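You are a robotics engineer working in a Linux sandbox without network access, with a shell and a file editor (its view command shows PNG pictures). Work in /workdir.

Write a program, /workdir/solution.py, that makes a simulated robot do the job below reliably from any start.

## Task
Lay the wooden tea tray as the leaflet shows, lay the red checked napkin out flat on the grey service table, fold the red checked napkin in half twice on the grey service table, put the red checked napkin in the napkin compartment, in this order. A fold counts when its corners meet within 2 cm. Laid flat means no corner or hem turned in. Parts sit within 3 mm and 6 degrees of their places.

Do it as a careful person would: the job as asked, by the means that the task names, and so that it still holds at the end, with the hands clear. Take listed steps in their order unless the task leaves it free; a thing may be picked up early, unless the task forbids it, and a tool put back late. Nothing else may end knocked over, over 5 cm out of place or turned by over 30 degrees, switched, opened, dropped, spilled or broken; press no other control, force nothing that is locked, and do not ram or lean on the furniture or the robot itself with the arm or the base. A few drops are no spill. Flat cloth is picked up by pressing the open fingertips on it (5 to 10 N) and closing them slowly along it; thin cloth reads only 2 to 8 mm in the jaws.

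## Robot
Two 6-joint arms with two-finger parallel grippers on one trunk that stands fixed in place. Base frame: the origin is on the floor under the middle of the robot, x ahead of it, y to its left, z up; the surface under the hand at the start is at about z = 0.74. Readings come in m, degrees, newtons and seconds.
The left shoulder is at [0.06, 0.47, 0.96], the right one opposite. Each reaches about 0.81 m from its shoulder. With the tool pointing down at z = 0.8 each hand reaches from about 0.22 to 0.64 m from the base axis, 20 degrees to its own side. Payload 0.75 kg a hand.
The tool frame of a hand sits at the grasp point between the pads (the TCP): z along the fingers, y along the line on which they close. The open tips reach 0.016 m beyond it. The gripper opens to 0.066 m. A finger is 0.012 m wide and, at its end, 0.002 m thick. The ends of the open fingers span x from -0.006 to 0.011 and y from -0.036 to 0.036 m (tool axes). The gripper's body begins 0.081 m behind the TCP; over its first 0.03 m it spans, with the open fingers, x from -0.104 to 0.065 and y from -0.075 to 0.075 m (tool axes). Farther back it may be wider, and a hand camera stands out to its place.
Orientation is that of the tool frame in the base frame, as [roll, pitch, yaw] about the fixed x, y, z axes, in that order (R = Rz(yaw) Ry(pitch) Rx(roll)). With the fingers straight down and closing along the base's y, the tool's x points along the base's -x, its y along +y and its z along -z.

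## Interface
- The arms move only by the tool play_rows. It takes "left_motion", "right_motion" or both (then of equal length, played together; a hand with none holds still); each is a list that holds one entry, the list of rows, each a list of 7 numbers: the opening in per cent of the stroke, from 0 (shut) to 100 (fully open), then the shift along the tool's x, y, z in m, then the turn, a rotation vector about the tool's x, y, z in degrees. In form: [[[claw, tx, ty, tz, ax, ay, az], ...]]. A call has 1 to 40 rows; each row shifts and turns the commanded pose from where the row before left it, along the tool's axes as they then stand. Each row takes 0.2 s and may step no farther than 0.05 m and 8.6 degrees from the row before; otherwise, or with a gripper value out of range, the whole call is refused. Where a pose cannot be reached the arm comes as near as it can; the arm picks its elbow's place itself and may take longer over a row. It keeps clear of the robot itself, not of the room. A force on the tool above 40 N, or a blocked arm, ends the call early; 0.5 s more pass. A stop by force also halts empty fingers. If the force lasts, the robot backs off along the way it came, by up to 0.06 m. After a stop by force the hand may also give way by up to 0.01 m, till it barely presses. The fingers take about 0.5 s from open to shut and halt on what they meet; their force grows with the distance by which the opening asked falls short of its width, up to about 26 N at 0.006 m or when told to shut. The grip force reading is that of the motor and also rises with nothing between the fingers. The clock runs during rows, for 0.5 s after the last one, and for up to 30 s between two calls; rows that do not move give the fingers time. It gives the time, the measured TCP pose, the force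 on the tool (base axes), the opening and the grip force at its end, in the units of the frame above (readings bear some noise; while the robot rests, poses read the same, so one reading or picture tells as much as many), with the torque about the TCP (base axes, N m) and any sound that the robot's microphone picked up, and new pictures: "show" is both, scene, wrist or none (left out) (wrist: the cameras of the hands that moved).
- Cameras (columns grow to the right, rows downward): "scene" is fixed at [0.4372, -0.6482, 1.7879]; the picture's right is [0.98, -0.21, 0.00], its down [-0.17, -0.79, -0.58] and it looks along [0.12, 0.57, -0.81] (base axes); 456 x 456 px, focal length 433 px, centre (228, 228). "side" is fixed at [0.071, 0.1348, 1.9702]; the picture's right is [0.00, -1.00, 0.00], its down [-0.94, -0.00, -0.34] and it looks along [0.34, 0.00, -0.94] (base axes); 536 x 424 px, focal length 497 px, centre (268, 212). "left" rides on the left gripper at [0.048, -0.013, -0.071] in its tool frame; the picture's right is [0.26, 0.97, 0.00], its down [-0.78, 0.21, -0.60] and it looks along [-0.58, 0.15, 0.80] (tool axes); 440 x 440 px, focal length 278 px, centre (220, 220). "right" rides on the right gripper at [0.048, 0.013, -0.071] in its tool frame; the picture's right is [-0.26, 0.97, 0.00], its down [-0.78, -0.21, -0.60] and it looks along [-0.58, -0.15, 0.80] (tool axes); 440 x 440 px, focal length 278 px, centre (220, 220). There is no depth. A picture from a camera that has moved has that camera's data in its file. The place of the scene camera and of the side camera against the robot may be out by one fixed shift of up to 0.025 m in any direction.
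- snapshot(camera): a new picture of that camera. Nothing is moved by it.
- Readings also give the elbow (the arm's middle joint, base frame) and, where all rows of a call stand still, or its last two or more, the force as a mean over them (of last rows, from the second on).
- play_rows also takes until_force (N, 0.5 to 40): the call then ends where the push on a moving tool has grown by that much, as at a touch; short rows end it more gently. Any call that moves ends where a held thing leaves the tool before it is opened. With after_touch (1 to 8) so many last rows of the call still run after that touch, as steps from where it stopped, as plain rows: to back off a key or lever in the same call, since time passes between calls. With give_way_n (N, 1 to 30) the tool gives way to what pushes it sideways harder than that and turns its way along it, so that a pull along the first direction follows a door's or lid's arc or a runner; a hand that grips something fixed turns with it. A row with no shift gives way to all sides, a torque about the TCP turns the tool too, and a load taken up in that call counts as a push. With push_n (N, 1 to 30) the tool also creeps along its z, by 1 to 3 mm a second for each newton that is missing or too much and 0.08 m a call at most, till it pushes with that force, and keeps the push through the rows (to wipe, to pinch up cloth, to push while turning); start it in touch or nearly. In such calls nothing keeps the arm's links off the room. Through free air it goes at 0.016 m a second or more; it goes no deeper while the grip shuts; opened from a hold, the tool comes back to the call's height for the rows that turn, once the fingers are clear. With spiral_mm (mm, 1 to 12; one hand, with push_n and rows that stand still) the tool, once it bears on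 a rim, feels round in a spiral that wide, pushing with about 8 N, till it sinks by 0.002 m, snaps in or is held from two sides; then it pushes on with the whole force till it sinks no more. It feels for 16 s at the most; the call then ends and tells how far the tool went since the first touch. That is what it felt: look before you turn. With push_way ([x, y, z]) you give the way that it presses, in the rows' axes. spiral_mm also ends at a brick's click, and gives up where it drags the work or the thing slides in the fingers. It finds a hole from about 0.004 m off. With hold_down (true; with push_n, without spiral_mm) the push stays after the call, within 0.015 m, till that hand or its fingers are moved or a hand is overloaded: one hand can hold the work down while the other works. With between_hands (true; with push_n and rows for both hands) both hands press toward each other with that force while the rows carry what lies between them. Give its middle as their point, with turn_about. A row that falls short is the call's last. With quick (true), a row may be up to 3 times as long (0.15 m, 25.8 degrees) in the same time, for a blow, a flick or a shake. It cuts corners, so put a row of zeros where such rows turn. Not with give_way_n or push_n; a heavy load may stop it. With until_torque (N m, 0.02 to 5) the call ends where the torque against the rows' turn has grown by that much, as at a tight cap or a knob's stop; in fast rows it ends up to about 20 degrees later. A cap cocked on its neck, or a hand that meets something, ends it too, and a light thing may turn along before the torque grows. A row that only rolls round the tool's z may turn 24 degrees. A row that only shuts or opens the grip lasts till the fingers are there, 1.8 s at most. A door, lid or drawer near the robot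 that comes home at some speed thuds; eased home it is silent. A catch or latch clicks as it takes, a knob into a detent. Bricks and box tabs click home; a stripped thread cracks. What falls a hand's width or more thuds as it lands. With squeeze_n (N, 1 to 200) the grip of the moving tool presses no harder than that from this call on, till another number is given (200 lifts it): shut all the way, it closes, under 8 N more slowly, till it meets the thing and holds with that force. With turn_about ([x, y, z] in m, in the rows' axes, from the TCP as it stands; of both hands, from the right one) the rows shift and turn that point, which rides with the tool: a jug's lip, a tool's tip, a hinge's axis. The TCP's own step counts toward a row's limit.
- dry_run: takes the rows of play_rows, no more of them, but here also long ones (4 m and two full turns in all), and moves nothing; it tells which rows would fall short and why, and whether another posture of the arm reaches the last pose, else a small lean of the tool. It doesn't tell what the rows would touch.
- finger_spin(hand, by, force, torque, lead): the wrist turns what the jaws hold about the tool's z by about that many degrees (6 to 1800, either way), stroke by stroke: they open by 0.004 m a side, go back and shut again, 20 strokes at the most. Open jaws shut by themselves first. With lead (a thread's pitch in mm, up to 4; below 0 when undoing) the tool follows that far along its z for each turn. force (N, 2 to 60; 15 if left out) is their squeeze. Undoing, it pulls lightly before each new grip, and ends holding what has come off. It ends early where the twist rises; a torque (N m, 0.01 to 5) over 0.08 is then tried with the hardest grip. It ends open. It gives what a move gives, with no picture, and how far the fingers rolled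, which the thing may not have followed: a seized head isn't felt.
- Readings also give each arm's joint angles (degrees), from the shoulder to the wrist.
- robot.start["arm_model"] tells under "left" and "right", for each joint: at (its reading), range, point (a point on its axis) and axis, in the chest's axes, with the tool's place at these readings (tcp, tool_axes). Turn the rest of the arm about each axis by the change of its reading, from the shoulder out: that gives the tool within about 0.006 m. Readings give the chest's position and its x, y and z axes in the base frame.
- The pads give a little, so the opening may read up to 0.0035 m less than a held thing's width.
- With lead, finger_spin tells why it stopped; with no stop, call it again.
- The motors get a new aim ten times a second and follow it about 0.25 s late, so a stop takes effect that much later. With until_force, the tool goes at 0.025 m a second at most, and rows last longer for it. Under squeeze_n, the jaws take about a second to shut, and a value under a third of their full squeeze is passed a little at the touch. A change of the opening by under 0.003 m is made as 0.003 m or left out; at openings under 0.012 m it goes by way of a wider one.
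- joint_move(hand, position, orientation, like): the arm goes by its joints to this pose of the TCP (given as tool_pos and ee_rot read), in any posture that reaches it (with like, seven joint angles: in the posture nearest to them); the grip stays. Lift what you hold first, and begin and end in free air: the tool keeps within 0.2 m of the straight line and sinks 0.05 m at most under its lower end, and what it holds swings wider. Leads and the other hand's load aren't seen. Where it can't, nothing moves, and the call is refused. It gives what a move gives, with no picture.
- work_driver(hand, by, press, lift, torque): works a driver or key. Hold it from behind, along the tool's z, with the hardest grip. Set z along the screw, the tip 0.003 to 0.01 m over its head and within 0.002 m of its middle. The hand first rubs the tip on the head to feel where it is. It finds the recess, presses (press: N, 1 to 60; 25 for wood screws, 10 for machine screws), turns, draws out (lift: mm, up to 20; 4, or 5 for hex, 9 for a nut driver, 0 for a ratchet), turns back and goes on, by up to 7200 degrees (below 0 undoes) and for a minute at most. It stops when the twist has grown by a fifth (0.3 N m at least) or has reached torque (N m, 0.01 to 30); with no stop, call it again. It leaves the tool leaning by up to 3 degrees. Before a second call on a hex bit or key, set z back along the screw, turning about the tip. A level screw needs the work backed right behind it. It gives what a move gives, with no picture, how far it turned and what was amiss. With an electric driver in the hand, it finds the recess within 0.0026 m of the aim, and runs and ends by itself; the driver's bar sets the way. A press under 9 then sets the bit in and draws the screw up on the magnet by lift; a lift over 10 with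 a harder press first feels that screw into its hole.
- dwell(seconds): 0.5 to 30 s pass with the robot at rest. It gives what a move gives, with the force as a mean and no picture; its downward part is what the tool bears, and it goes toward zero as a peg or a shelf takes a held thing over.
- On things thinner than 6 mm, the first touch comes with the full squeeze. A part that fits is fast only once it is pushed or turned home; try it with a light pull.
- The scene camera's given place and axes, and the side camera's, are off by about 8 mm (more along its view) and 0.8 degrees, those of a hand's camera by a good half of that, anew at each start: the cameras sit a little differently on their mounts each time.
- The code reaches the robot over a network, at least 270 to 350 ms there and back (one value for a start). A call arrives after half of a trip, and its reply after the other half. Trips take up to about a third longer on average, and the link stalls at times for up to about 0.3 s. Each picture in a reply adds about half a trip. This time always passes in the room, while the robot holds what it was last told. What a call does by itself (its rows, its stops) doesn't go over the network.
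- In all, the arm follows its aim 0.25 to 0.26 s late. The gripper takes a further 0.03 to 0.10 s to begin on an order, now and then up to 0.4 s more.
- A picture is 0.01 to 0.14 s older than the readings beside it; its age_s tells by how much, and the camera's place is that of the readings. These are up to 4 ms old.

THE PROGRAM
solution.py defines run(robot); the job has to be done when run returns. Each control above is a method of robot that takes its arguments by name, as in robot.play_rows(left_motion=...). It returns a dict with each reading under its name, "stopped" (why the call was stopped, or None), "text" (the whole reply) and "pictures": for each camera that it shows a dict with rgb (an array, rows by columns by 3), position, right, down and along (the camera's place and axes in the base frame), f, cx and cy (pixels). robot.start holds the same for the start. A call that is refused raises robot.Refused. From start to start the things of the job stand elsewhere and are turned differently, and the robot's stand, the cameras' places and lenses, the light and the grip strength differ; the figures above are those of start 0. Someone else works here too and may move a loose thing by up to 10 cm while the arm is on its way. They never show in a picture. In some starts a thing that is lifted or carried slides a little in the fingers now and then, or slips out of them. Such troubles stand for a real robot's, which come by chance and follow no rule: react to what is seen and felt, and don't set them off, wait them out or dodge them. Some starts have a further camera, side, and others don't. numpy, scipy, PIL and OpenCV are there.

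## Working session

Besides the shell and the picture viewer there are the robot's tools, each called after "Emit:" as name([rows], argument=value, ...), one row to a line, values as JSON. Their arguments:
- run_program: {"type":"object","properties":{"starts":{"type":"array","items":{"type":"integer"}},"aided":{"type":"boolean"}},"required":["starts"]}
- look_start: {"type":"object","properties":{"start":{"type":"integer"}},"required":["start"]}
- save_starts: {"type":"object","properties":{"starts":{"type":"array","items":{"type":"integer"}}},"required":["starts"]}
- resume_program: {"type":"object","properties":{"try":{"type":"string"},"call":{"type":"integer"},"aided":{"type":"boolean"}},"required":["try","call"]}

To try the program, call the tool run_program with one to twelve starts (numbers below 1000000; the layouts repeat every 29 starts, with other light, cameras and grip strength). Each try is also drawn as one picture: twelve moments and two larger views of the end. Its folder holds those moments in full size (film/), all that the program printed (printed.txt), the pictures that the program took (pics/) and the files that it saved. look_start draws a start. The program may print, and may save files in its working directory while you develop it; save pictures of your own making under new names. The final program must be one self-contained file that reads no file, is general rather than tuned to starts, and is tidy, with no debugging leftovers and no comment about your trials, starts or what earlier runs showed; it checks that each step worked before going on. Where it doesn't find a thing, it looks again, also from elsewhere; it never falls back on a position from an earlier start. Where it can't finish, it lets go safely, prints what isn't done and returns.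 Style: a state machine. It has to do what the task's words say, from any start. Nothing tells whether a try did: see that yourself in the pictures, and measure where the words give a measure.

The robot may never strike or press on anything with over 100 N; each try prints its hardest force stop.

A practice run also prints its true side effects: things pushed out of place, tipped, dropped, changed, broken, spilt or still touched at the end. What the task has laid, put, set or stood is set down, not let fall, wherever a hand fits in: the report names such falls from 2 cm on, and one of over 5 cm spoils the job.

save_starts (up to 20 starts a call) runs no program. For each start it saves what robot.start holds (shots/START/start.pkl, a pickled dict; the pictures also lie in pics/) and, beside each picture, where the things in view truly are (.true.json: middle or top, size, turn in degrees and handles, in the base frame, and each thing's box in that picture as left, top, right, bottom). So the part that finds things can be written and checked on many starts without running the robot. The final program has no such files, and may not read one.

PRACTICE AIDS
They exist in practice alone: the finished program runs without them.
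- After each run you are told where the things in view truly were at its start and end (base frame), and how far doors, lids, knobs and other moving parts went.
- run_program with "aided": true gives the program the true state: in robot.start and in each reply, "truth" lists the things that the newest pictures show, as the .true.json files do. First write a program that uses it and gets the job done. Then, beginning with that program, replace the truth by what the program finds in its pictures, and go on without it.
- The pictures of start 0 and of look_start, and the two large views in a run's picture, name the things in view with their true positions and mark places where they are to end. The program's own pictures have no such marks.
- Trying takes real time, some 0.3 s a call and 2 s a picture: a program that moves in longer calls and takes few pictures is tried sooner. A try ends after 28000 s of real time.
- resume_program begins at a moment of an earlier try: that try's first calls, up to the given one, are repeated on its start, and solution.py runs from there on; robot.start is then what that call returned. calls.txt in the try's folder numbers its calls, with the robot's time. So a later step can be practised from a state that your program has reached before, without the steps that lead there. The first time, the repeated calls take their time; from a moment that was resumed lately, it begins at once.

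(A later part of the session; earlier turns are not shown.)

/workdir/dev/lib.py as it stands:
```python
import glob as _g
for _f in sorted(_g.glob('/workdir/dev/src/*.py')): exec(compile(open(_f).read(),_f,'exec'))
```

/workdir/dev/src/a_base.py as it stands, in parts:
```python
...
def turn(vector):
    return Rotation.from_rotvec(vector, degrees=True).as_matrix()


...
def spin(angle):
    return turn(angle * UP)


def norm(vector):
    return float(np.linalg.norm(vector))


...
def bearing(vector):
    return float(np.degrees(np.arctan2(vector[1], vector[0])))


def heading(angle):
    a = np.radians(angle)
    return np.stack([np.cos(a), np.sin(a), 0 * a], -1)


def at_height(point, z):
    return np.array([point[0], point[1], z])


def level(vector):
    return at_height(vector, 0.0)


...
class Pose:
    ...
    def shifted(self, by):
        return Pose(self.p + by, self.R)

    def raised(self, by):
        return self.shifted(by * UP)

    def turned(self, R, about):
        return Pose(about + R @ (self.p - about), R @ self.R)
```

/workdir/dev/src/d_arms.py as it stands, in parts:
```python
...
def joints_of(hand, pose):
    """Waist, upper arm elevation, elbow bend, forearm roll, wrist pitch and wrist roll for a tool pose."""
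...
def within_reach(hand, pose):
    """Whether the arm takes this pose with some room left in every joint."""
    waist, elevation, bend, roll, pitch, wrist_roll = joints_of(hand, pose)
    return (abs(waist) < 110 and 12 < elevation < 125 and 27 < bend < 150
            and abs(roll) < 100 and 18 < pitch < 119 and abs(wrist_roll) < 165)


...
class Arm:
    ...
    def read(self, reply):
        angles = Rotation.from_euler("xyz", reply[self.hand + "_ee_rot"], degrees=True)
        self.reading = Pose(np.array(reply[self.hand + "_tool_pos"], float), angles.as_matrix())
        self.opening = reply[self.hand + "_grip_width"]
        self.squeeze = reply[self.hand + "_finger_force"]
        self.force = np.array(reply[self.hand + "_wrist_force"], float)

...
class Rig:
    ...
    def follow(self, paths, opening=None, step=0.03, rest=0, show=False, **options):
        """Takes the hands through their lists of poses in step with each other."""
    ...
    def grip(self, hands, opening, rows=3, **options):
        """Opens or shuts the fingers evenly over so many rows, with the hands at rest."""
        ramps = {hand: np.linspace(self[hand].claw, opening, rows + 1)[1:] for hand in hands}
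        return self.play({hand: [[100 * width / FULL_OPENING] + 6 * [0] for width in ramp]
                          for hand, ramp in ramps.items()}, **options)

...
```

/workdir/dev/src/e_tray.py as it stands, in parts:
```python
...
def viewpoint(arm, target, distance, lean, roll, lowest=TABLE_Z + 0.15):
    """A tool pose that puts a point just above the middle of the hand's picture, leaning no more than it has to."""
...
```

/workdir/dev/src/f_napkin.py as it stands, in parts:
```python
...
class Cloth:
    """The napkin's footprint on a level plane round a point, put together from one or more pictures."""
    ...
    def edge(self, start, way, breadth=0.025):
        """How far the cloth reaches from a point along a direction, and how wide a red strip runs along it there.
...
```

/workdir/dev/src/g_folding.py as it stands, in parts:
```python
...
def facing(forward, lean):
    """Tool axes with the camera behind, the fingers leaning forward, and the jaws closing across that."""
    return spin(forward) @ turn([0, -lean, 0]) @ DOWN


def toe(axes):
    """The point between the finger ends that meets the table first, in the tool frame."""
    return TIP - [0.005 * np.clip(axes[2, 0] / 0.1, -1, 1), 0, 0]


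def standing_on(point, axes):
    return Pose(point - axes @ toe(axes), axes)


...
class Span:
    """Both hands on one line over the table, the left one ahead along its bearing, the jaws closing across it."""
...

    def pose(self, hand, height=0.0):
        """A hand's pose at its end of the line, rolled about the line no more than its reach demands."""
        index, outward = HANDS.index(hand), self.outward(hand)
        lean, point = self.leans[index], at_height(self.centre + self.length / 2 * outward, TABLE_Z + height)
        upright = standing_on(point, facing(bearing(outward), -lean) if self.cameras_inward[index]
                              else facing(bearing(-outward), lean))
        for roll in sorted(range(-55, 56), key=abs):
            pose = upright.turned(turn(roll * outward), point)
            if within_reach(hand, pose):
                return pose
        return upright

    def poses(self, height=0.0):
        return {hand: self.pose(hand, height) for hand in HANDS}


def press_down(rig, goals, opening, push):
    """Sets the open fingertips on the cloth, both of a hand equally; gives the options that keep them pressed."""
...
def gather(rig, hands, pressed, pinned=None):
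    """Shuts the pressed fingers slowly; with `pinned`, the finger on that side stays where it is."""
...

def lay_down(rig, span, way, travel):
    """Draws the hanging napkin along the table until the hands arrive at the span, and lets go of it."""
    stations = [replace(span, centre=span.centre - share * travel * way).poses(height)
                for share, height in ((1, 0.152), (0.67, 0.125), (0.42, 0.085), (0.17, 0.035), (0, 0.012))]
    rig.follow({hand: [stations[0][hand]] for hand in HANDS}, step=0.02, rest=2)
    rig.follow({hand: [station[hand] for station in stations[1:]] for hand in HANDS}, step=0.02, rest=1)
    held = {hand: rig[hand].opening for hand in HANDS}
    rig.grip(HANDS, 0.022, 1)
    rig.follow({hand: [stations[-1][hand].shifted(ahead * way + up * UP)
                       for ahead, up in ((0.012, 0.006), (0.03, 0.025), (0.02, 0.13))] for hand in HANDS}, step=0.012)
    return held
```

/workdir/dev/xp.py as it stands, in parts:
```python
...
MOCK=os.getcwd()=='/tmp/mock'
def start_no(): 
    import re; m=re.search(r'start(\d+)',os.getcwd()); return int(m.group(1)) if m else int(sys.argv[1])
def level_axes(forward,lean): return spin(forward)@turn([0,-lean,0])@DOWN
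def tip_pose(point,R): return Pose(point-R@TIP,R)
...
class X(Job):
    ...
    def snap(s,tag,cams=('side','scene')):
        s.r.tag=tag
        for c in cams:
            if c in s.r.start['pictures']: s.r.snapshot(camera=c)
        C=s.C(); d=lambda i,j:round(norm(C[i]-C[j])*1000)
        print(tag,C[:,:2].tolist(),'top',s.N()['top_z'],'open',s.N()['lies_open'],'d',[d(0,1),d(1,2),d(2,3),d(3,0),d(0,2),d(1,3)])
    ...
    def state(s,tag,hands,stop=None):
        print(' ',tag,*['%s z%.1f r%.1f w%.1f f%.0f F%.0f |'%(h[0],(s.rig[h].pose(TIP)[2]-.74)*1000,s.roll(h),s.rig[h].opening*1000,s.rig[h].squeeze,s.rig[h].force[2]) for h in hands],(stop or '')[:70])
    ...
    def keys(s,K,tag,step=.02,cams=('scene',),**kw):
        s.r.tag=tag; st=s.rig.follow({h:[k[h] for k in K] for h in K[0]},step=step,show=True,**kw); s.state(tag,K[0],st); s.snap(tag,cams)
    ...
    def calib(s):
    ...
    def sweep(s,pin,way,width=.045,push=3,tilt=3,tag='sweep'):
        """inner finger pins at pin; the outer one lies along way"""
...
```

```bash
cd /workdir/dev; cat common.py show.py zoom.py resid.py t_cloth.py
```

```text
import pickle, json, glob, os, numpy as np, cv2
from PIL import Image, ImageDraw
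def load(s):
    return pickle.load(open(f'/workdir/shots/{s}/start.pkl','rb'))
def truth(s):
    d={}
    for f in glob.glob(f'/workdir/shots/{s}/pics/*.true.json'):
        for t in json.load(open(f))['things']: d[t['name']]=t
    return d
def sheet(ims, cols, path, labels=None, scale=1):
    ims=[np.asarray(i) for i in ims]
    ims=[np.dstack([i]*3) if i.ndim==2 else i for i in ims]
    if scale!=1: ims=[cv2.resize(i,None,fx=scale,fy=scale,interpolation=cv2.INTER_CUBIC if scale>1 else cv2.INTER_AREA) for i in ims]
    h=max(i.shape[0] for i in ims); w=max(i.shape[1] for i in ims)
    rows=(len(ims)+cols-1)//cols
    S=np.zeros((rows*h,cols*w,3),np.uint8)
    for k,i in enumerate(ims):
        r,c=divmod(k,cols); S[r*h:r*h+i.shape[0],c*w:c*w+i.shape[1]]=i
        if labels: cv2.putText(S,str(labels[k]),(c*w+4,r*h+16),0,0.55,(255,255,0),1,cv2.LINE_AA)
    Image.fromarray(S).save(path)
def proj(p,X):
    d=np.asarray(X,float)-p['position']; z=d@p['along']
    return np.stack([p['cx']+p['f']*(d@p['right'])/z,p['cy']+p['f']*(d@p['down'])/z],-1)
def back(p,uv,z):
    uv=np.asarray(uv,float)
    d=np.asarray(p['along'])+((uv[...,0:1]-p['cx'])*p['right']+(uv[...,1:2]-p['cy'])*p['down'])/p['f']
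    return p['position']+d*((z-p['position'][2])/d[...,2:3])
def circ(c,r,z,n=64):
    a=np.linspace(0,2*np.pi,n,endpoint=False); return np.stack([c[0]+r*np.cos(a),c[1]+r*np.sin(a),np.full(n,z)],1)
def crop(im,c,h,k,gain=1.0):
    M=np.array([[k,0,(h-c[0])*k],[0,k,(h-c[1])*k]],float)
    o=cv2.warpAffine(im,M,(int(2*h*k),int(2*h*k)),flags=cv2.INTER_CUBIC)
    return np.clip(o*gain,0,255).astype(np.uint8),(lambda uv:(np.asarray(uv)-c+h)*k)
def dots(im,uv,col=(255,255,0),r=1):
    for u in np.asarray(uv).reshape(-1,2):
        if np.all(np.abs(u)<1e4): cv2.circle(im,(int(round(u[0]*16)),int(round(u[1]*16))),r*16,col,-1,cv2.LINE_AA,4)
def ortho(p,x0,x1,y0,y1,z,res=0.001):
    """rows: x falling, columns: y falling (as the robot sees it)"""
    X,Y=np.meshgrid(np.arange(x1,x0,-res),np.arange(y1,y0,-res),indexing='ij')
    uv=proj(p,np.stack([X,Y,np.full_like(X,z)],-1)).astype(np.float32)
    return cv2.remap(p['rgb'],uv[...,0]-0.5,uv[...,1]-0.5,cv2.INTER_CUBIC)
def readlog(path):
    path=sorted(glob.glob(path if path.startswith('/') else '/workdir/runs/'+path))[-1]
    L=pickle.load(open(path+'/log.pkl','rb'))
    for e in L:
        for p in e['pictures'].values(): p['rgb']=cv2.imdecode(p.pop('png'),1)
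    return L
np.set_printoptions(precision=4,suppress=True,linewidth=200)
from scipy.spatial.transform import Rotation as _Rot
def views(L,lib,h):
    """calibrated views of a log: [(entry, View, tool)]"""
    Pose,View=lib['Pose'],lib['View']
    tool=lambda e:Pose(np.array(e[h+'_tool_pos']),_Rot.from_euler('xyz',e[h+'_ee_rot'],degrees=True).as_matrix())
    es=[e for e in L if h in e['pictures']]
    best=None
    for e in [e for e in es if e[h+'_grip_width']>.0655][:4]:
        m=tool(e).inverse()@View(e['pictures'][h]).camera; m.R=_Rot.from_matrix(m.R).as_matrix()
        r=lib['locate_camera'](e['pictures'][h],m,0.066)
        if best is None or r[1]>best[1]: best=r
    out=[]
    for e in es:
        v=View(e['pictures'][h],tool(e)@best[0]); lib['hide_fingers'](v,tool(e),e[h+'_grip_width']); out.append((e,v,tool(e)))
    return out
def truths(L):
    T={}
    for e in L:
        for t in e.get('truth',[]): T[t['name']]=t
        e['T']=dict(T)
    for e in L: e['T']={**T,**e['T']}
def draw(v,pts,k=1,gain=1.3,c=None,h=220,mask=False):
    im=v.rgb.copy()
    if mask: im[...,2]=np.where(v.clear<.5,np.maximum(im[...,2],90),im[...,2])
    im,T=crop(im,np.array([220,220]) if c is None else c,h,k,gain)
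    for P,col in zip(pts,[(255,255,0),(0,255,255),(255,0,255),(0,255,0)]*5): dots(im,T(v.project(P)),col)
    return im
def scatter(x,y,c=None,w=260,h=220,title=''):
    im=np.full((h,w,3),255,np.uint8); x=np.asarray(x,float); y=np.asarray(y,float); c=np.zeros(len(x),int) if c is None else np.asarray(c,int)
    x0,x1,y0,y1=x.min(),x.max(),y.min(),y.max(); U=lambda a:10+(a-x0)/(x1-x0+1e-12)*(w-20); V=lambda b:h-16-(b-y0)/(y1-y0+1e-12)*(h-36)
    cv2.line(im,(0,int(V(0))),(w,int(V(0))),(200,200,200)); cv2.line(im,(int(np.clip(U(0),-9,w+9)),0),(int(np.clip(U(0),-9,w+9)),h),(200,200,200))
    for a,b,k in zip(x,y,c): cv2.circle(im,(int(U(a)),int(V(b))),1,[(220,0,0),(0,0,220),(0,160,0),(200,0,200),(0,0,0)][k%5],-1)
    cv2.putText(im,'%s y %.3g..%.3g'%(title,y0,y1),(2,12),0,.4,(0,0,0)); cv2.putText(im,'x %.3g..%.3g'%(x0,x1),(2,h-3),0,.4,(0,0,0)); cv2.rectangle(im,(0,0),(w-1,h-1),(0,0,0))
    return im
def rig_of(L,lib):
    class R_: pass
    r=R_(); r.start=L[0]
    if 'left' not in L[0]['pictures'] or 'right' not in L[0]['pictures']:
        r.start=dict(L[0],pictures={h:next(e for e in L if h in e['pictures'])['pictures'][h] for h in('left','right')})
    rig=lib['Rig'](r); ns=[e['notes'] for e in L if 'cal' in e.get('notes',{})]
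    if ns:
        for h in ('left','right'): a=rig[h]; a.offsets,a.shift,p,R=ns[-1]['cal'][h]; a.mount=lib['Pose'](p,R)
        rig.tray=lib['Pose'](*ns[-1]['tray'])
    return rig
"""show.py RUN cam tag1,tag2 starts... : sheet of snapshots"""
import sys
from common import *
run,cam,tags=sys.argv[1:4]; ims=[]; lab=[]; tags=tags.split(',')
for s in sys.argv[4:]:
    L=readlog(f'{run}_start{s}')
    for t in tags:
        c=cam
        if ':' in t: c,t=t.split(':')
        k=-1
        if '#' in t: t,k=t.split('#'); k=int(k)
        es=[e for e in L if e['tag']==t and c in e['pictures']]
        if not es: ims.append(np.zeros((10,10,3),np.uint8)); lab.append(''); continue
        p=es[min(k,len(es)-1)]['pictures'][c]
        if c=='side': im=ortho(p,.17,.66,-.19,.39,.745,.0018)
        elif c=='scene':
            u=proj(p,[.42,.07,.8]); d=np.linalg.norm(p['position']-[.42,.07,.8]); h=p['f']*.27/d; im=crop(p['rgb'],u,h,150/h)[0]
        else: im=cv2.resize(p['rgb'],(300,300),interpolation=cv2.INTER_AREA)
        ims.append(np.clip(im*(110/max(im.mean(),40))**.7,0,255).astype(np.uint8)); lab.append(f'{s} {t}')
sheet(ims,len(tags) if len(tags)>2 else 4 if len(tags)==2 else 5,'/workdir/view/a.png',lab)
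"""zoom.py RUN tags starts: ortho crops round the napkin from the wrist cameras"""
import sys
from common import *
from lib import *
run,tags=sys.argv[1:3]; ims=[]; lab=[]; tags=tags.split(',')
for s in sys.argv[3:]:
    L=readlog(f'{run}_start{s}'); truths(L); rig=rig_of(L,globals())
    for t in tags:
        h,t=t.split(':'); es=[e for e in L if e['tag']==t and h in e['pictures']]
        if not es: ims.append(np.zeros((9,9,3),np.uint8)); lab.append(''); continue
        e=es[-1]; rig[h].read(e); v=rig[h].view(e['pictures'][h]); N=e['T']['red checked napkin']; C=np.array(N['own_corners']); c=np.array(N['centre'])
        P=Plan(c[:2]-.125,c[:2]+.125,.00085,c[2]-.003); im=np.dstack([P.laid(v,v.rgb[...,k].astype(np.float32)) for k in range(3)])
        im=np.clip(im*(115/im.mean())**.8,0,255).astype(np.uint8)
        for k,col in enumerate([(255,255,0),(0,255,0),(0,255,255),(80,80,255)]): dots(im,P.cells(v.on_plane(v.project(C[k]),P.low[2]))[::-1],col,3)
        ims.append(im[::-1,::-1]); lab.append(f'{s} {t}')
        if h=='left' or t=='C done': print(s,t,np.round((C-C.mean(0))*1000).astype(int).tolist())
sheet(ims,6,'/workdir/view/a.png',lab)
import sys
from common import *
from lib import *
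run=sys.argv[1]
def tips(rig,e):
    for h in HANDS: rig[h].read(e)
    return [rig[h].pose(TIP) for h in HANDS]
def refl(P,a,b):
    u=unit(level(b-a)); n=np.cross(UP,u); return P-2*((P-a)@n)[:,None]*n
for s in sys.argv[2:]:
    L=readlog(f'{run}_start{s}'); truths(L); rig=rig_of(L,globals()); C=lambda e:np.array(e['T']['red checked napkin']['own_corners'])
    last=lambda t:[e for e in L if e['tag']==t][-1]; out=s
    for pin,before,low,done,pairs in(('pinch','start','F1 low','F1 done',((0,3),(1,2))),('pinch2','F1 done','F2 low','F2 done',((0,1),(3,2)))):
        try: e=[e for e in L if e['tag']==pin and 'push_n' in e['kw']][0]; A,B=tips(rig,e); a,b=tips(rig,last(low)); C1=C(last(done))
        except IndexError: continue
        C0=C(last(before)); u=unit(level(A-B)); n=np.cross(UP,u); u1=unit(level(a-b)); n1=np.cross(UP,u1)
        loc=lambda P,o,u,n:np.c_[(P-o)@u,np.abs((P-o)@n)]*1000
        P0=loc(C0,B,u,n); P1=loc(C1,b,u1,n1)
        out+=f'  {pin}: pred '+str(np.round([P0[i]-P0[j] for i,j in pairs]).astype(int).tolist())+' resid '+str(np.round([P1[i]-P1[j]-P0[i]+P0[j] for i,j in pairs]).astype(int).tolist())
        if pin=='pinch2': out+=' each '+str(np.round(P1-P0).astype(int).tolist())
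    print(out)
from common import *
from lib import *
import time,sys
ims=[];lab=[]
for s in sys.argv[3:]:
    L=readlog(f'{sys.argv[1]}_start{s}'); truths(L); rig=rig_of(L,globals())
    for t in sys.argv[2].split(','):
        es=[e for e in L if e['tag']==t and 'left' in e['pictures'] and 'right' in e['pictures']]
        if not es: continue
        e=es[-1]; V=[]
        for h in HANDS: rig[h].read(e); V.append(rig[h].view(e['pictures'][h]))
        t0=time.time(); c=Cloth(V,np.array([.42,.05])); dt=time.time()-t0
        C=np.array(e['T']['red checked napkin']['own_corners'])
        err=[(p-C[np.argmin(np.linalg.norm(C-p,axis=1))])[:2]*1000 for p in c.corners]
        print(s,t,'area %.4f'%c.area,np.round(err).astype(int).tolist(),'%.1fs'%dt)
        v=V[0]; im=np.dstack([c.plan.laid(v,v.rgb[...,k].astype(np.float32)) for k in range(3)]); v=V[1]
        im2=np.dstack([c.plan.laid(v,v.rgb[...,k].astype(np.float32)) for k in range(3)]); w=(c.plan.laid(V[0],V[0].clear)>.9)&((c.plan.points[...,1]>c.centre[1])|(c.plan.laid(v,v.clear)<.9))
        im=np.clip(np.where(w[...,None],im,im2)*1.4,0,255).astype(np.uint8)
        for p in c.plan.cells(c.rim)[::3]: im[int(round(p[0])),int(round(p[1]))]=(255,255,0)
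        dots(im,c.plan.cells(C)[:,::-1],(0,255,0),2); dots(im,c.plan.cells(c.corners)[:,::-1],(0,255,255),1)
        i,j=np.round(c.plan.cells(c.centre)).astype(int); ims.append(np.pad(im,((170,170),(170,170),(0,0)))[i+20:i+320,j+20:j+320][::-1,::-1]); lab.append(f'{s} {t}')
sheet(ims,6,'/workdir/view/a.png',lab)
```

```bash
cd /workdir/dev; python3 - <<'E'
import re
s=open('src/g_folding.py').read()
s=s.replace('''    def pose(self, hand, height=0.0):
        """A hand's pose at its end of the line, rolled about the line no more than its reach demands."""
        index, outward = HANDS.index(hand), self.outward(hand)
        lean, point = self.leans[index], at_height(self.centre + self.length / 2 * outward, TABLE_Z + height)
''','''    def end(self, hand, height=0.0):
        return at_height(self.centre + self.length / 2 * self.outward(hand), TABLE_Z + height)

    def through(self, left, right):
        return replace(self, centre=(left + right) / 2, bearing=bearing(left - right), length=norm(level(left - right)))

    def pose(self, hand, height=0.0):
        """A hand's pose at its end of the line, rolled about the line no more than its reach demands."""
        index, outward = HANDS.index(hand), self.outward(hand)
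        lean, point = self.leans[index], self.end(hand, height)
''')
s=s.replace('''def lay_down(''','''def look_at_edges(rig, span, opening):
    """Hovers low over both ends of a span; gives for each the cloth's edge and the breadth of its bare lower layer."""
    rig.follow({hand: [span.pose(hand, 0.12), span.pose(hand, 0.055)] for hand in HANDS}, opening, rest=1, show=True)
    found, views = {}, dict(rig.views)
    for hand in HANDS:
        end, outward, pictures = span.end(hand), span.outward(hand), [views[hand]]
        for aside in (0.025, -0.025, None):
            try:
                reach, strip = Cloth(pictures, end, 0.1).edge(end, outward, 0.018)
                break
            except Trouble:
                if aside is None:
                    raise
                rig.go(hand, span.pose(hand, 0.08).shifted(aside * outward), rest=1, show=True)
                pictures.append(rig.views[hand])
        found[hand] = end + reach * outward, strip
    return found


def lay_down(''')
open('src/g_folding.py','w').write(s)
E
cat > /workdir/solution.py <<'E'
import sys; sys.path.insert(0,'/workdir/dev')
from harness import wrap as hwrap
from xp import *
import xp
def see(s,tag,c=(.38,.05),cams=('scene',)):
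    s.r.tag=tag; P=Span(np.array([*c,0]),90,.36,(0,0)).poses(.25)
    s.rig.follow({h:[P[h]] for h in P},opening=FULL_OPENING,rest=1,show=True)
    V=list(s.rig.views.values()); s.snap(tag,cams)
    if MOCK:
        import types; C=np.array([[.5,.2,.741],[.34,.2,.741],[.34,-.1,.741],[.5,-.1,.741]])
        return types.SimpleNamespace(corners=C,centre=C.mean(0),yaw=0,edge=lambda *a:(.08,.01))
    return Cloth(V,np.array([*c,0]))
def edges(s,span,w):
    if MOCK: return {h:(span.end(h)+.01*span.outward(h),.01) for h in HANDS}
    E=look_at_edges(s.rig,span,w); print('  edges',*[(round((E[h][0]-span.end(h))@span.outward(h)*1000),round(E[h][1]*1000)) for h in HANDS]); return E
def grab(s,span,w,push=6):
    rig=s.rig; G=span.poses()
    for h in G:
        if not within_reach(h,G[h]): print('  UNREACH',h,joints_of(h,G[h]))
    pressed=press_down(rig,G,w,push); s.state('pressed',G)
    print('  landed',*[np.round((spin(-bearing(span.outward(h)))@(rig[h].pose(toe(G[h].R))-span.end(h)))*1000,1) for h in G])
    gather(rig,HANDS,pressed); s.state('shut',G)
    span=span.through(*[rig[h].pose(toe(G[h].R)) for h in HANDS])
    st=rig.follow({h:[span.pose(h,.03)] for h in HANDS},opening=0,step=.008,rest=1,show=True); s.state('lifted',G,st)
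    return span if all(rig[h].opening>.0007 for h in G) else None
def main(robot):
    s=X(robot); s.calib(); rig=s.rig; k=start_no()
    both,sh,pin,side={8:(0,7,22,0),9:(0,7,22,20),15:(0,7,30,0),17:(0,7,30,20),21:(0,11,22,0),25:(0,11,22,20),37:(1,7,22,0),38:(1,7,22,20),44:(1,7,30,0),46:(1,7,30,20),50:(1,11,22,0),54:(1,11,22,20)}[k]
    print('both,shift,pin,side',both,sh,pin,side)
    cl=see(s,'start',(.42,.05),()); C=cl.corners[np.argsort(cl.corners@heading(cl.yaw+90))]; fw=heading(cl.yaw)
    span=Span(None,0,0,(8,8)).through(C[2:].mean(0)-.006*fw,C[:2].mean(0)-.002*fw); span.length-=.03
    s.r.tag='pinch'; E=edges(s,span,.045); span=span.through(*[E[h][0]-.015*span.outward(h) for h in HANDS])
    span=grab(s,span,.045)
    if not span: print('no pinch'); return
    end=replace(span,centre=np.array([max(.44,s.tray.p[0]-.208+.195),.085,0]),bearing=96,leans=(10,20))
    s.r.tag='F1 low'; rig.follow({h:[replace(span,leans=(12,18)).pose(h,.16)] for h in HANDS},step=.02)
    print('  held',lay_down(rig,end,heading(6),.24)); cl=see(s,'F1 done',(.40,.06))
    C=cl.corners[np.argsort(cl.corners@heading(cl.yaw))]; L,R=C[:2][np.argsort(-C[:2,1])]; u=heading(bearing(L-R)-90)
    m=(L+R)/2+sh/1000*np.cross(UP,u); far=m+u*((C[2:].mean(0)-m)@u)
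    span=Span(None,0,0,(8,14) if both else (8,33),(True,bool(both))).through(far-.008*u,m+.004*u); print('F2 axis',span.bearing,'len',span.length)
    if not both: span.leans=next(((a,41-a) for a in(8,6,4,2) if within_reach('left',replace(span,leans=(a,0)).pose('left'))),(0,41))
    s.r.tag='pinch2'; E=edges(s,span,.055)
    span=span.through(E['left'][0]-.008*u,E['right'][0]+np.clip(E['right'][1]-.0035,.005,.018)*u)
    span=grab(s,span,.055); s.snap('pinched2',('scene',))
    if not span: print('no pinch2'); return
    box=s.tray(COMPARTMENT); end=replace(span,centre=np.array([box[0]+.01,-.05,0]),bearing=0)
    s.r.tag='F2 low'; rig.follow({h:[span.pose(h,.16)] for h in HANDS},step=.02)
    print('  held',lay_down(rig,end,heading(-90),.22)); cl=see(s,'F2 done',(box[0]+.02,.02))
    rig.go('left',PARKED['left'])
    way=heading(cl.yaw-90); mid=cl.centre-side/1000*heading(cl.yaw); P=mid+way*(cl.edge(mid,way,.015)[0]-pin/1000)
    ok=s.sweep(P,way); s.snap('pinched3',('scene',))
    if not ok: print('no pinch3'); return
    def one(p,z,b=0): return {'right':tip_pose(at_height(p,TABLE_Z+z),level_axes(b,5))}
    c=box-[side/1000,0,0]; Y=np.array([0,1,0])
    s.keys([one(c+.16*Y,.05),one(c+.07*Y,.05)],'C hang',cams=())
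    K=[one(c-.02*Y,.035),one(c-(.088-pin/1000)*Y,.016)]; s.keys(K,'C low',rest=1)
    rig.grip(['right'],.025,2); rig.go('right',K[-1]['right'].shifted(-.008*Y).raised(.03),K[-1]['right'].raised(.12),step=.012)
    s.r.tag='C done'; rig.go('right',viewpoint(rig['right'],box,.28,0,0),opening=FULL_OPENING,rest=1,show=True); rig.go('right',PARKED['right']); s.snap('C done')
    print('done')
run=hwrap(main)
E
python3 mock.py 9; cat /tmp/mock/out.txt; python3 mock.py 37; grep -v '^  ' /tmp/mock/out.txt | cut -c1-100;  grep UNREACH /tmp/mock/out.txt
```

```text
done | real 1
calls 48 time 108.40000000000002
both,shift,pin,side 0 7 22 20
start [[0.236, 0.186], [0.317, -0.126], [0.631, -0.052], [0.55, 0.261]] top 0.742 open 1.0 d [322, 323, 323, 323, 461, 452]
  pressed l z-5.7 r0.2 w45.0 f0 F0 | r z0.0 r-0.0 w45.0 f0 F-0 | 
  landed [ 4.   5.  -6.3] [-2.4  0.2 -0.7]
  shut l z-5.7 r0.2 w2.0 f0 F0 | r z0.0 r-0.0 w2.0 f0 F-0 | 
  lifted l z43.4 r1.0 w2.0 f0 F0 | r z46.3 r-1.1 w2.0 f0 F-0 | 
  held {'left': 0.002, 'right': 0.002}
F1 done [[0.236, 0.186], [0.317, -0.126], [0.631, -0.052], [0.55, 0.261]] top 0.742 open 1.0 d [322, 323, 323, 323, 461, 452]
F2 axis 0.0 len 0.14799999999999996
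  pressed l z-22.6 r-13.1 w55.0 f0 F0 | r z-16.4 r0.2 w55.0 f0 F-0 | 
  landed [ -8.9   4.6 -23.5] [  3.4   4.  -19.1]
  shut l z-22.6 r-13.1 w2.0 f0 F0 | r z-16.4 r0.2 w2.0 f0 F-0 | 
  lifted l z49.9 r-8.9 w2.0 f0 F0 | r z46.9 r0.6 w2.0 f0 F-0 | 
pinched2 [[0.236, 0.186], [0.317, -0.126], [0.631, -0.052], [0.55, 0.261]] top 0.742 open 1.0 d [322, 323, 323, 323, 461, 452]
  held {'left': 0.002, 'right': 0.002}
F2 done [[0.236, 0.186], [0.317, -0.126], [0.631, -0.052], [0.55, 0.261]] top 0.742 open 1.0 d [322, 323, 323, 323, 461, 452]
  down r z0.5 r3.7 w45.0 f0 F-0 | 
  press r z0.5 r3.7 w45.0 f0 F-0 | 
  shut r z1.1 r3.7 w2.0 f0 F-0 | 
  lifted r z24.9 r-0.4 w2.0 f0 F-0 | 
pinched3 [[0.236, 0.186], [0.317, -0.126], [0.631, -0.052], [0.55, 0.261]] top 0.742 open 1.0 d [322, 323, 323, 323, 461, 452]
  C hang r z56.2 r0.6 w2.0 f0 F-0 | 
C hang [[0.236, 0.186], [0.317, -0.126], [0.631, -0.052], [0.55, 0.261]] top 0.742 open 1.0 d [322, 323, 323, 323, 461, 452]
  C low r z8.2 r-0.8 w2.0 f0 F-0 | 
C low [[0.236, 0.186], [0.317, -0.126], [0.631, -0.052], [0.55, 0.261]] top 0.742 open 1.0 d [322, 323, 323, 323, 461, 452]
C done [[0.236, 0.186], [0.317, -0.126], [0.631, -0.052], [0.55, 0.261]] top 0.742 open 1.0 d [322, 323, 323, 323, 461, 452]
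done
done | real 1
calls 48 time 106.20000000000002
both,shift,pin,side 1 7 22 0
start [[0.254, 0.235], [0.279, -0.087], [0.601, -0.069], [0.576, 0.253]] top 0.745 open 1.0 d [323, 
F1 done [[0.254, 0.235], [0.279, -0.087], [0.601, -0.069], [0.576, 0.253]] top 0.745 open 1.0 d [323
F2 axis 0.0 len 0.14799999999999996
pinched2 [[0.254, 0.235], [0.279, -0.087], [0.601, -0.069], [0.576, 0.253]] top 0.745 open 1.0 d [32
F2 done [[0.254, 0.235], [0.279, -0.087], [0.601, -0.069], [0.576, 0.253]] top 0.745 open 1.0 d [323
pinched3 [[0.254, 0.235], [0.279, -0.087], [0.601, -0.069], [0.576, 0.253]] top 0.745 open 1.0 d [32
C hang [[0.254, 0.235], [0.279, -0.087], [0.601, -0.069], [0.576, 0.253]] top 0.745 open 1.0 d [323,
C low [[0.254, 0.235], [0.279, -0.087], [0.601, -0.069], [0.576, 0.253]] top 0.745 open 1.0 d [323, 
C done [[0.254, 0.235], [0.279, -0.087], [0.601, -0.069], [0.576, 0.253]] top 0.745 open 1.0 d [323,
done
```

```bash
cd /workdir/dev; python3 - <<'E'
s=open('src/g_folding.py').read()
a=s.index('    def pose(self, hand, height=0.0):'); b=s.index('    def poses(')
s=s[:a]+'''    def upright(self, hand, height=0.0):
        """A hand's pose at its end of the line, with both fingertips equally high."""
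        index, outward = HANDS.index(hand), self.outward(hand)
        lean = self.leans[index]
        return standing_on(self.end(hand, height), facing(bearing(outward), -lean) if self.cameras_inward[index]
                           else facing(bearing(-outward), lean))

    def pose(self, hand, height):
        """The same, rolled about the line no more than the hand's reach demands."""
        upright = self.upright(hand, height)
        rolled = (upright.turned(turn(roll * self.outward(hand)), self.end(hand, height))
                  for roll in sorted(range(-55, 56), key=abs))
        return next((pose for pose in rolled if within_reach(hand, pose)), upright)

'''+s[b:].replace('def poses(self, height=0.0)','def poses(self, height)')
open('src/g_folding.py','w').write(s)
s=open('../solution.py').read()
s=s.replace("G=span.poses()","G={h:span.upright(h) for h in HANDS}").replace("replace(span,leans=(a,0)).pose('left')","replace(span,leans=(a,0)).upright('left')")
s=s.replace("""    if not both: span.leans=next(((a,41-a) for a in(8,6,4,2) if within_reach('left',replace(span,leans=(a,0)).upright('left'))),(0,41))""",
"""    a=next((a for a in(8,6,4,2) if within_reach('left',replace(span,leans=(a,0)).upright('left'))),0); span.leans=(a,(22 if both else 41)-a); print('leans',span.leans)""")
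s=s.replace("C=np.array([[.5,.2,.741],[.34,.2,.741],[.34,-.1,.741],[.5,-.1,.741]])","C=np.array([[.44,.24,.741],[.28,.24,.741],[.28,-.07,.741],[.44,-.07,.741]])")
open('../solution.py','w').write(s)
E
python3 mock.py 9; grep -v '^[FCp].*top' /tmp/mock/out.txt; python3 mock.py 37;  grep -v '^[FCp].*top' /tmp/mock/out.txt
```

```text
done | real 1
calls 48 time 109.2
both,shift,pin,side 0 7 22 20
start [[0.236, 0.186], [0.317, -0.126], [0.631, -0.052], [0.55, 0.261]] top 0.742 open 1.0 d [322, 323, 323, 323, 461, 452]
  pressed l z-5.3 r0.2 w45.0 f0 F0 | r z-0.5 r0.1 w45.0 f0 F-0 | 
  landed [ 4.3  5.1 -5.9] [ 0.3  2.3 -1.1]
  shut l z-5.3 r0.2 w2.0 f0 F0 | r z-0.5 r0.1 w2.0 f0 F-0 | 
  lifted l z40.4 r1.0 w2.0 f0 F0 | r z46.0 r-0.9 w2.0 f0 F-0 | 
  held {'left': 0.002, 'right': 0.002}
F2 axis 0.0 len 0.14799999999999996
leans (8, 33)
  pressed l z-21.2 r-0.2 w55.0 f0 F0 | r z-17.1 r0.2 w55.0 f0 F-0 | 
  landed [-10.    5.9 -22.1] [  3.    5.1 -19.7]
  shut l z-21.2 r-0.2 w2.0 f0 F0 | r z-17.1 r0.2 w2.0 f0 F-0 | 
  lifted l z45.0 r-0.6 w2.0 f0 F0 | r z48.1 r0.8 w2.0 f0 F-0 | 
  held {'left': 0.002, 'right': 0.002}
  down r z0.5 r3.7 w45.0 f0 F-0 | 
  press r z0.5 r3.7 w45.0 f0 F-0 | 
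  shut r z1.0 r3.7 w2.0 f0 F-0 | 
  lifted r z25.0 r-0.4 w2.0 f0 F-0 | 
  C hang r z56.2 r0.6 w2.0 f0 F-0 | 
  C low r z8.2 r-0.8 w2.0 f0 F-0 | 
done
done | real 1
calls 48 time 107.20000000000002
both,shift,pin,side 1 7 22 0
start [[0.254, 0.235], [0.279, -0.087], [0.601, -0.069], [0.576, 0.253]] top 0.745 open 1.0 d [323, 323, 323, 323, 461, 451]
  pressed l z-11.8 r0.2 w45.0 f0 F-1 | r z-5.6 r-0.2 w45.0 f0 F-1 | 
  landed [  5.9   9.3 -12.3] [ 3.  -5.2 -6.3]
  shut l z-11.8 r0.2 w2.0 f0 F-1 | r z-5.6 r-0.2 w2.0 f0 F-1 | 
  lifted l z39.8 r0.8 w2.0 f0 F-1 | r z44.6 r-0.7 w2.0 f0 F-1 | 
  held {'left': 0.002, 'right': 0.002}
F2 axis 0.0 len 0.14799999999999996
leans (8, 14)
  pressed l z-22.0 r-0.2 w55.0 f0 F-1 | r z-18.4 r-0.2 w55.0 f0 F-1 | 
  landed [-10.8   7.  -22.8] [  2.7   6.3 -19.6]
  shut l z-22.0 r-0.2 w2.0 f0 F-1 | r z-18.4 r-0.2 w2.0 f0 F-1 | 
  lifted l z46.1 r-0.9 w2.0 f0 F-1 | r z46.3 r-0.6 w2.0 f0 F-1 | 
  held {'left': 0.002, 'right': 0.002}
  down r z0.5 r3.6 w45.0 f0 F-1 | 
  press r z0.5 r3.6 w45.0 f0 F-1 | 
  shut r z1.0 r3.6 w2.0 f0 F-1 | 
  lifted r z24.9 r-0.3 w2.0 f0 F-1 | 
  C hang r z54.1 r0.5 w2.0 f0 F-1 | 
  C low r z10.4 r-0.7 w2.0 f0 F-1 | 
done
```

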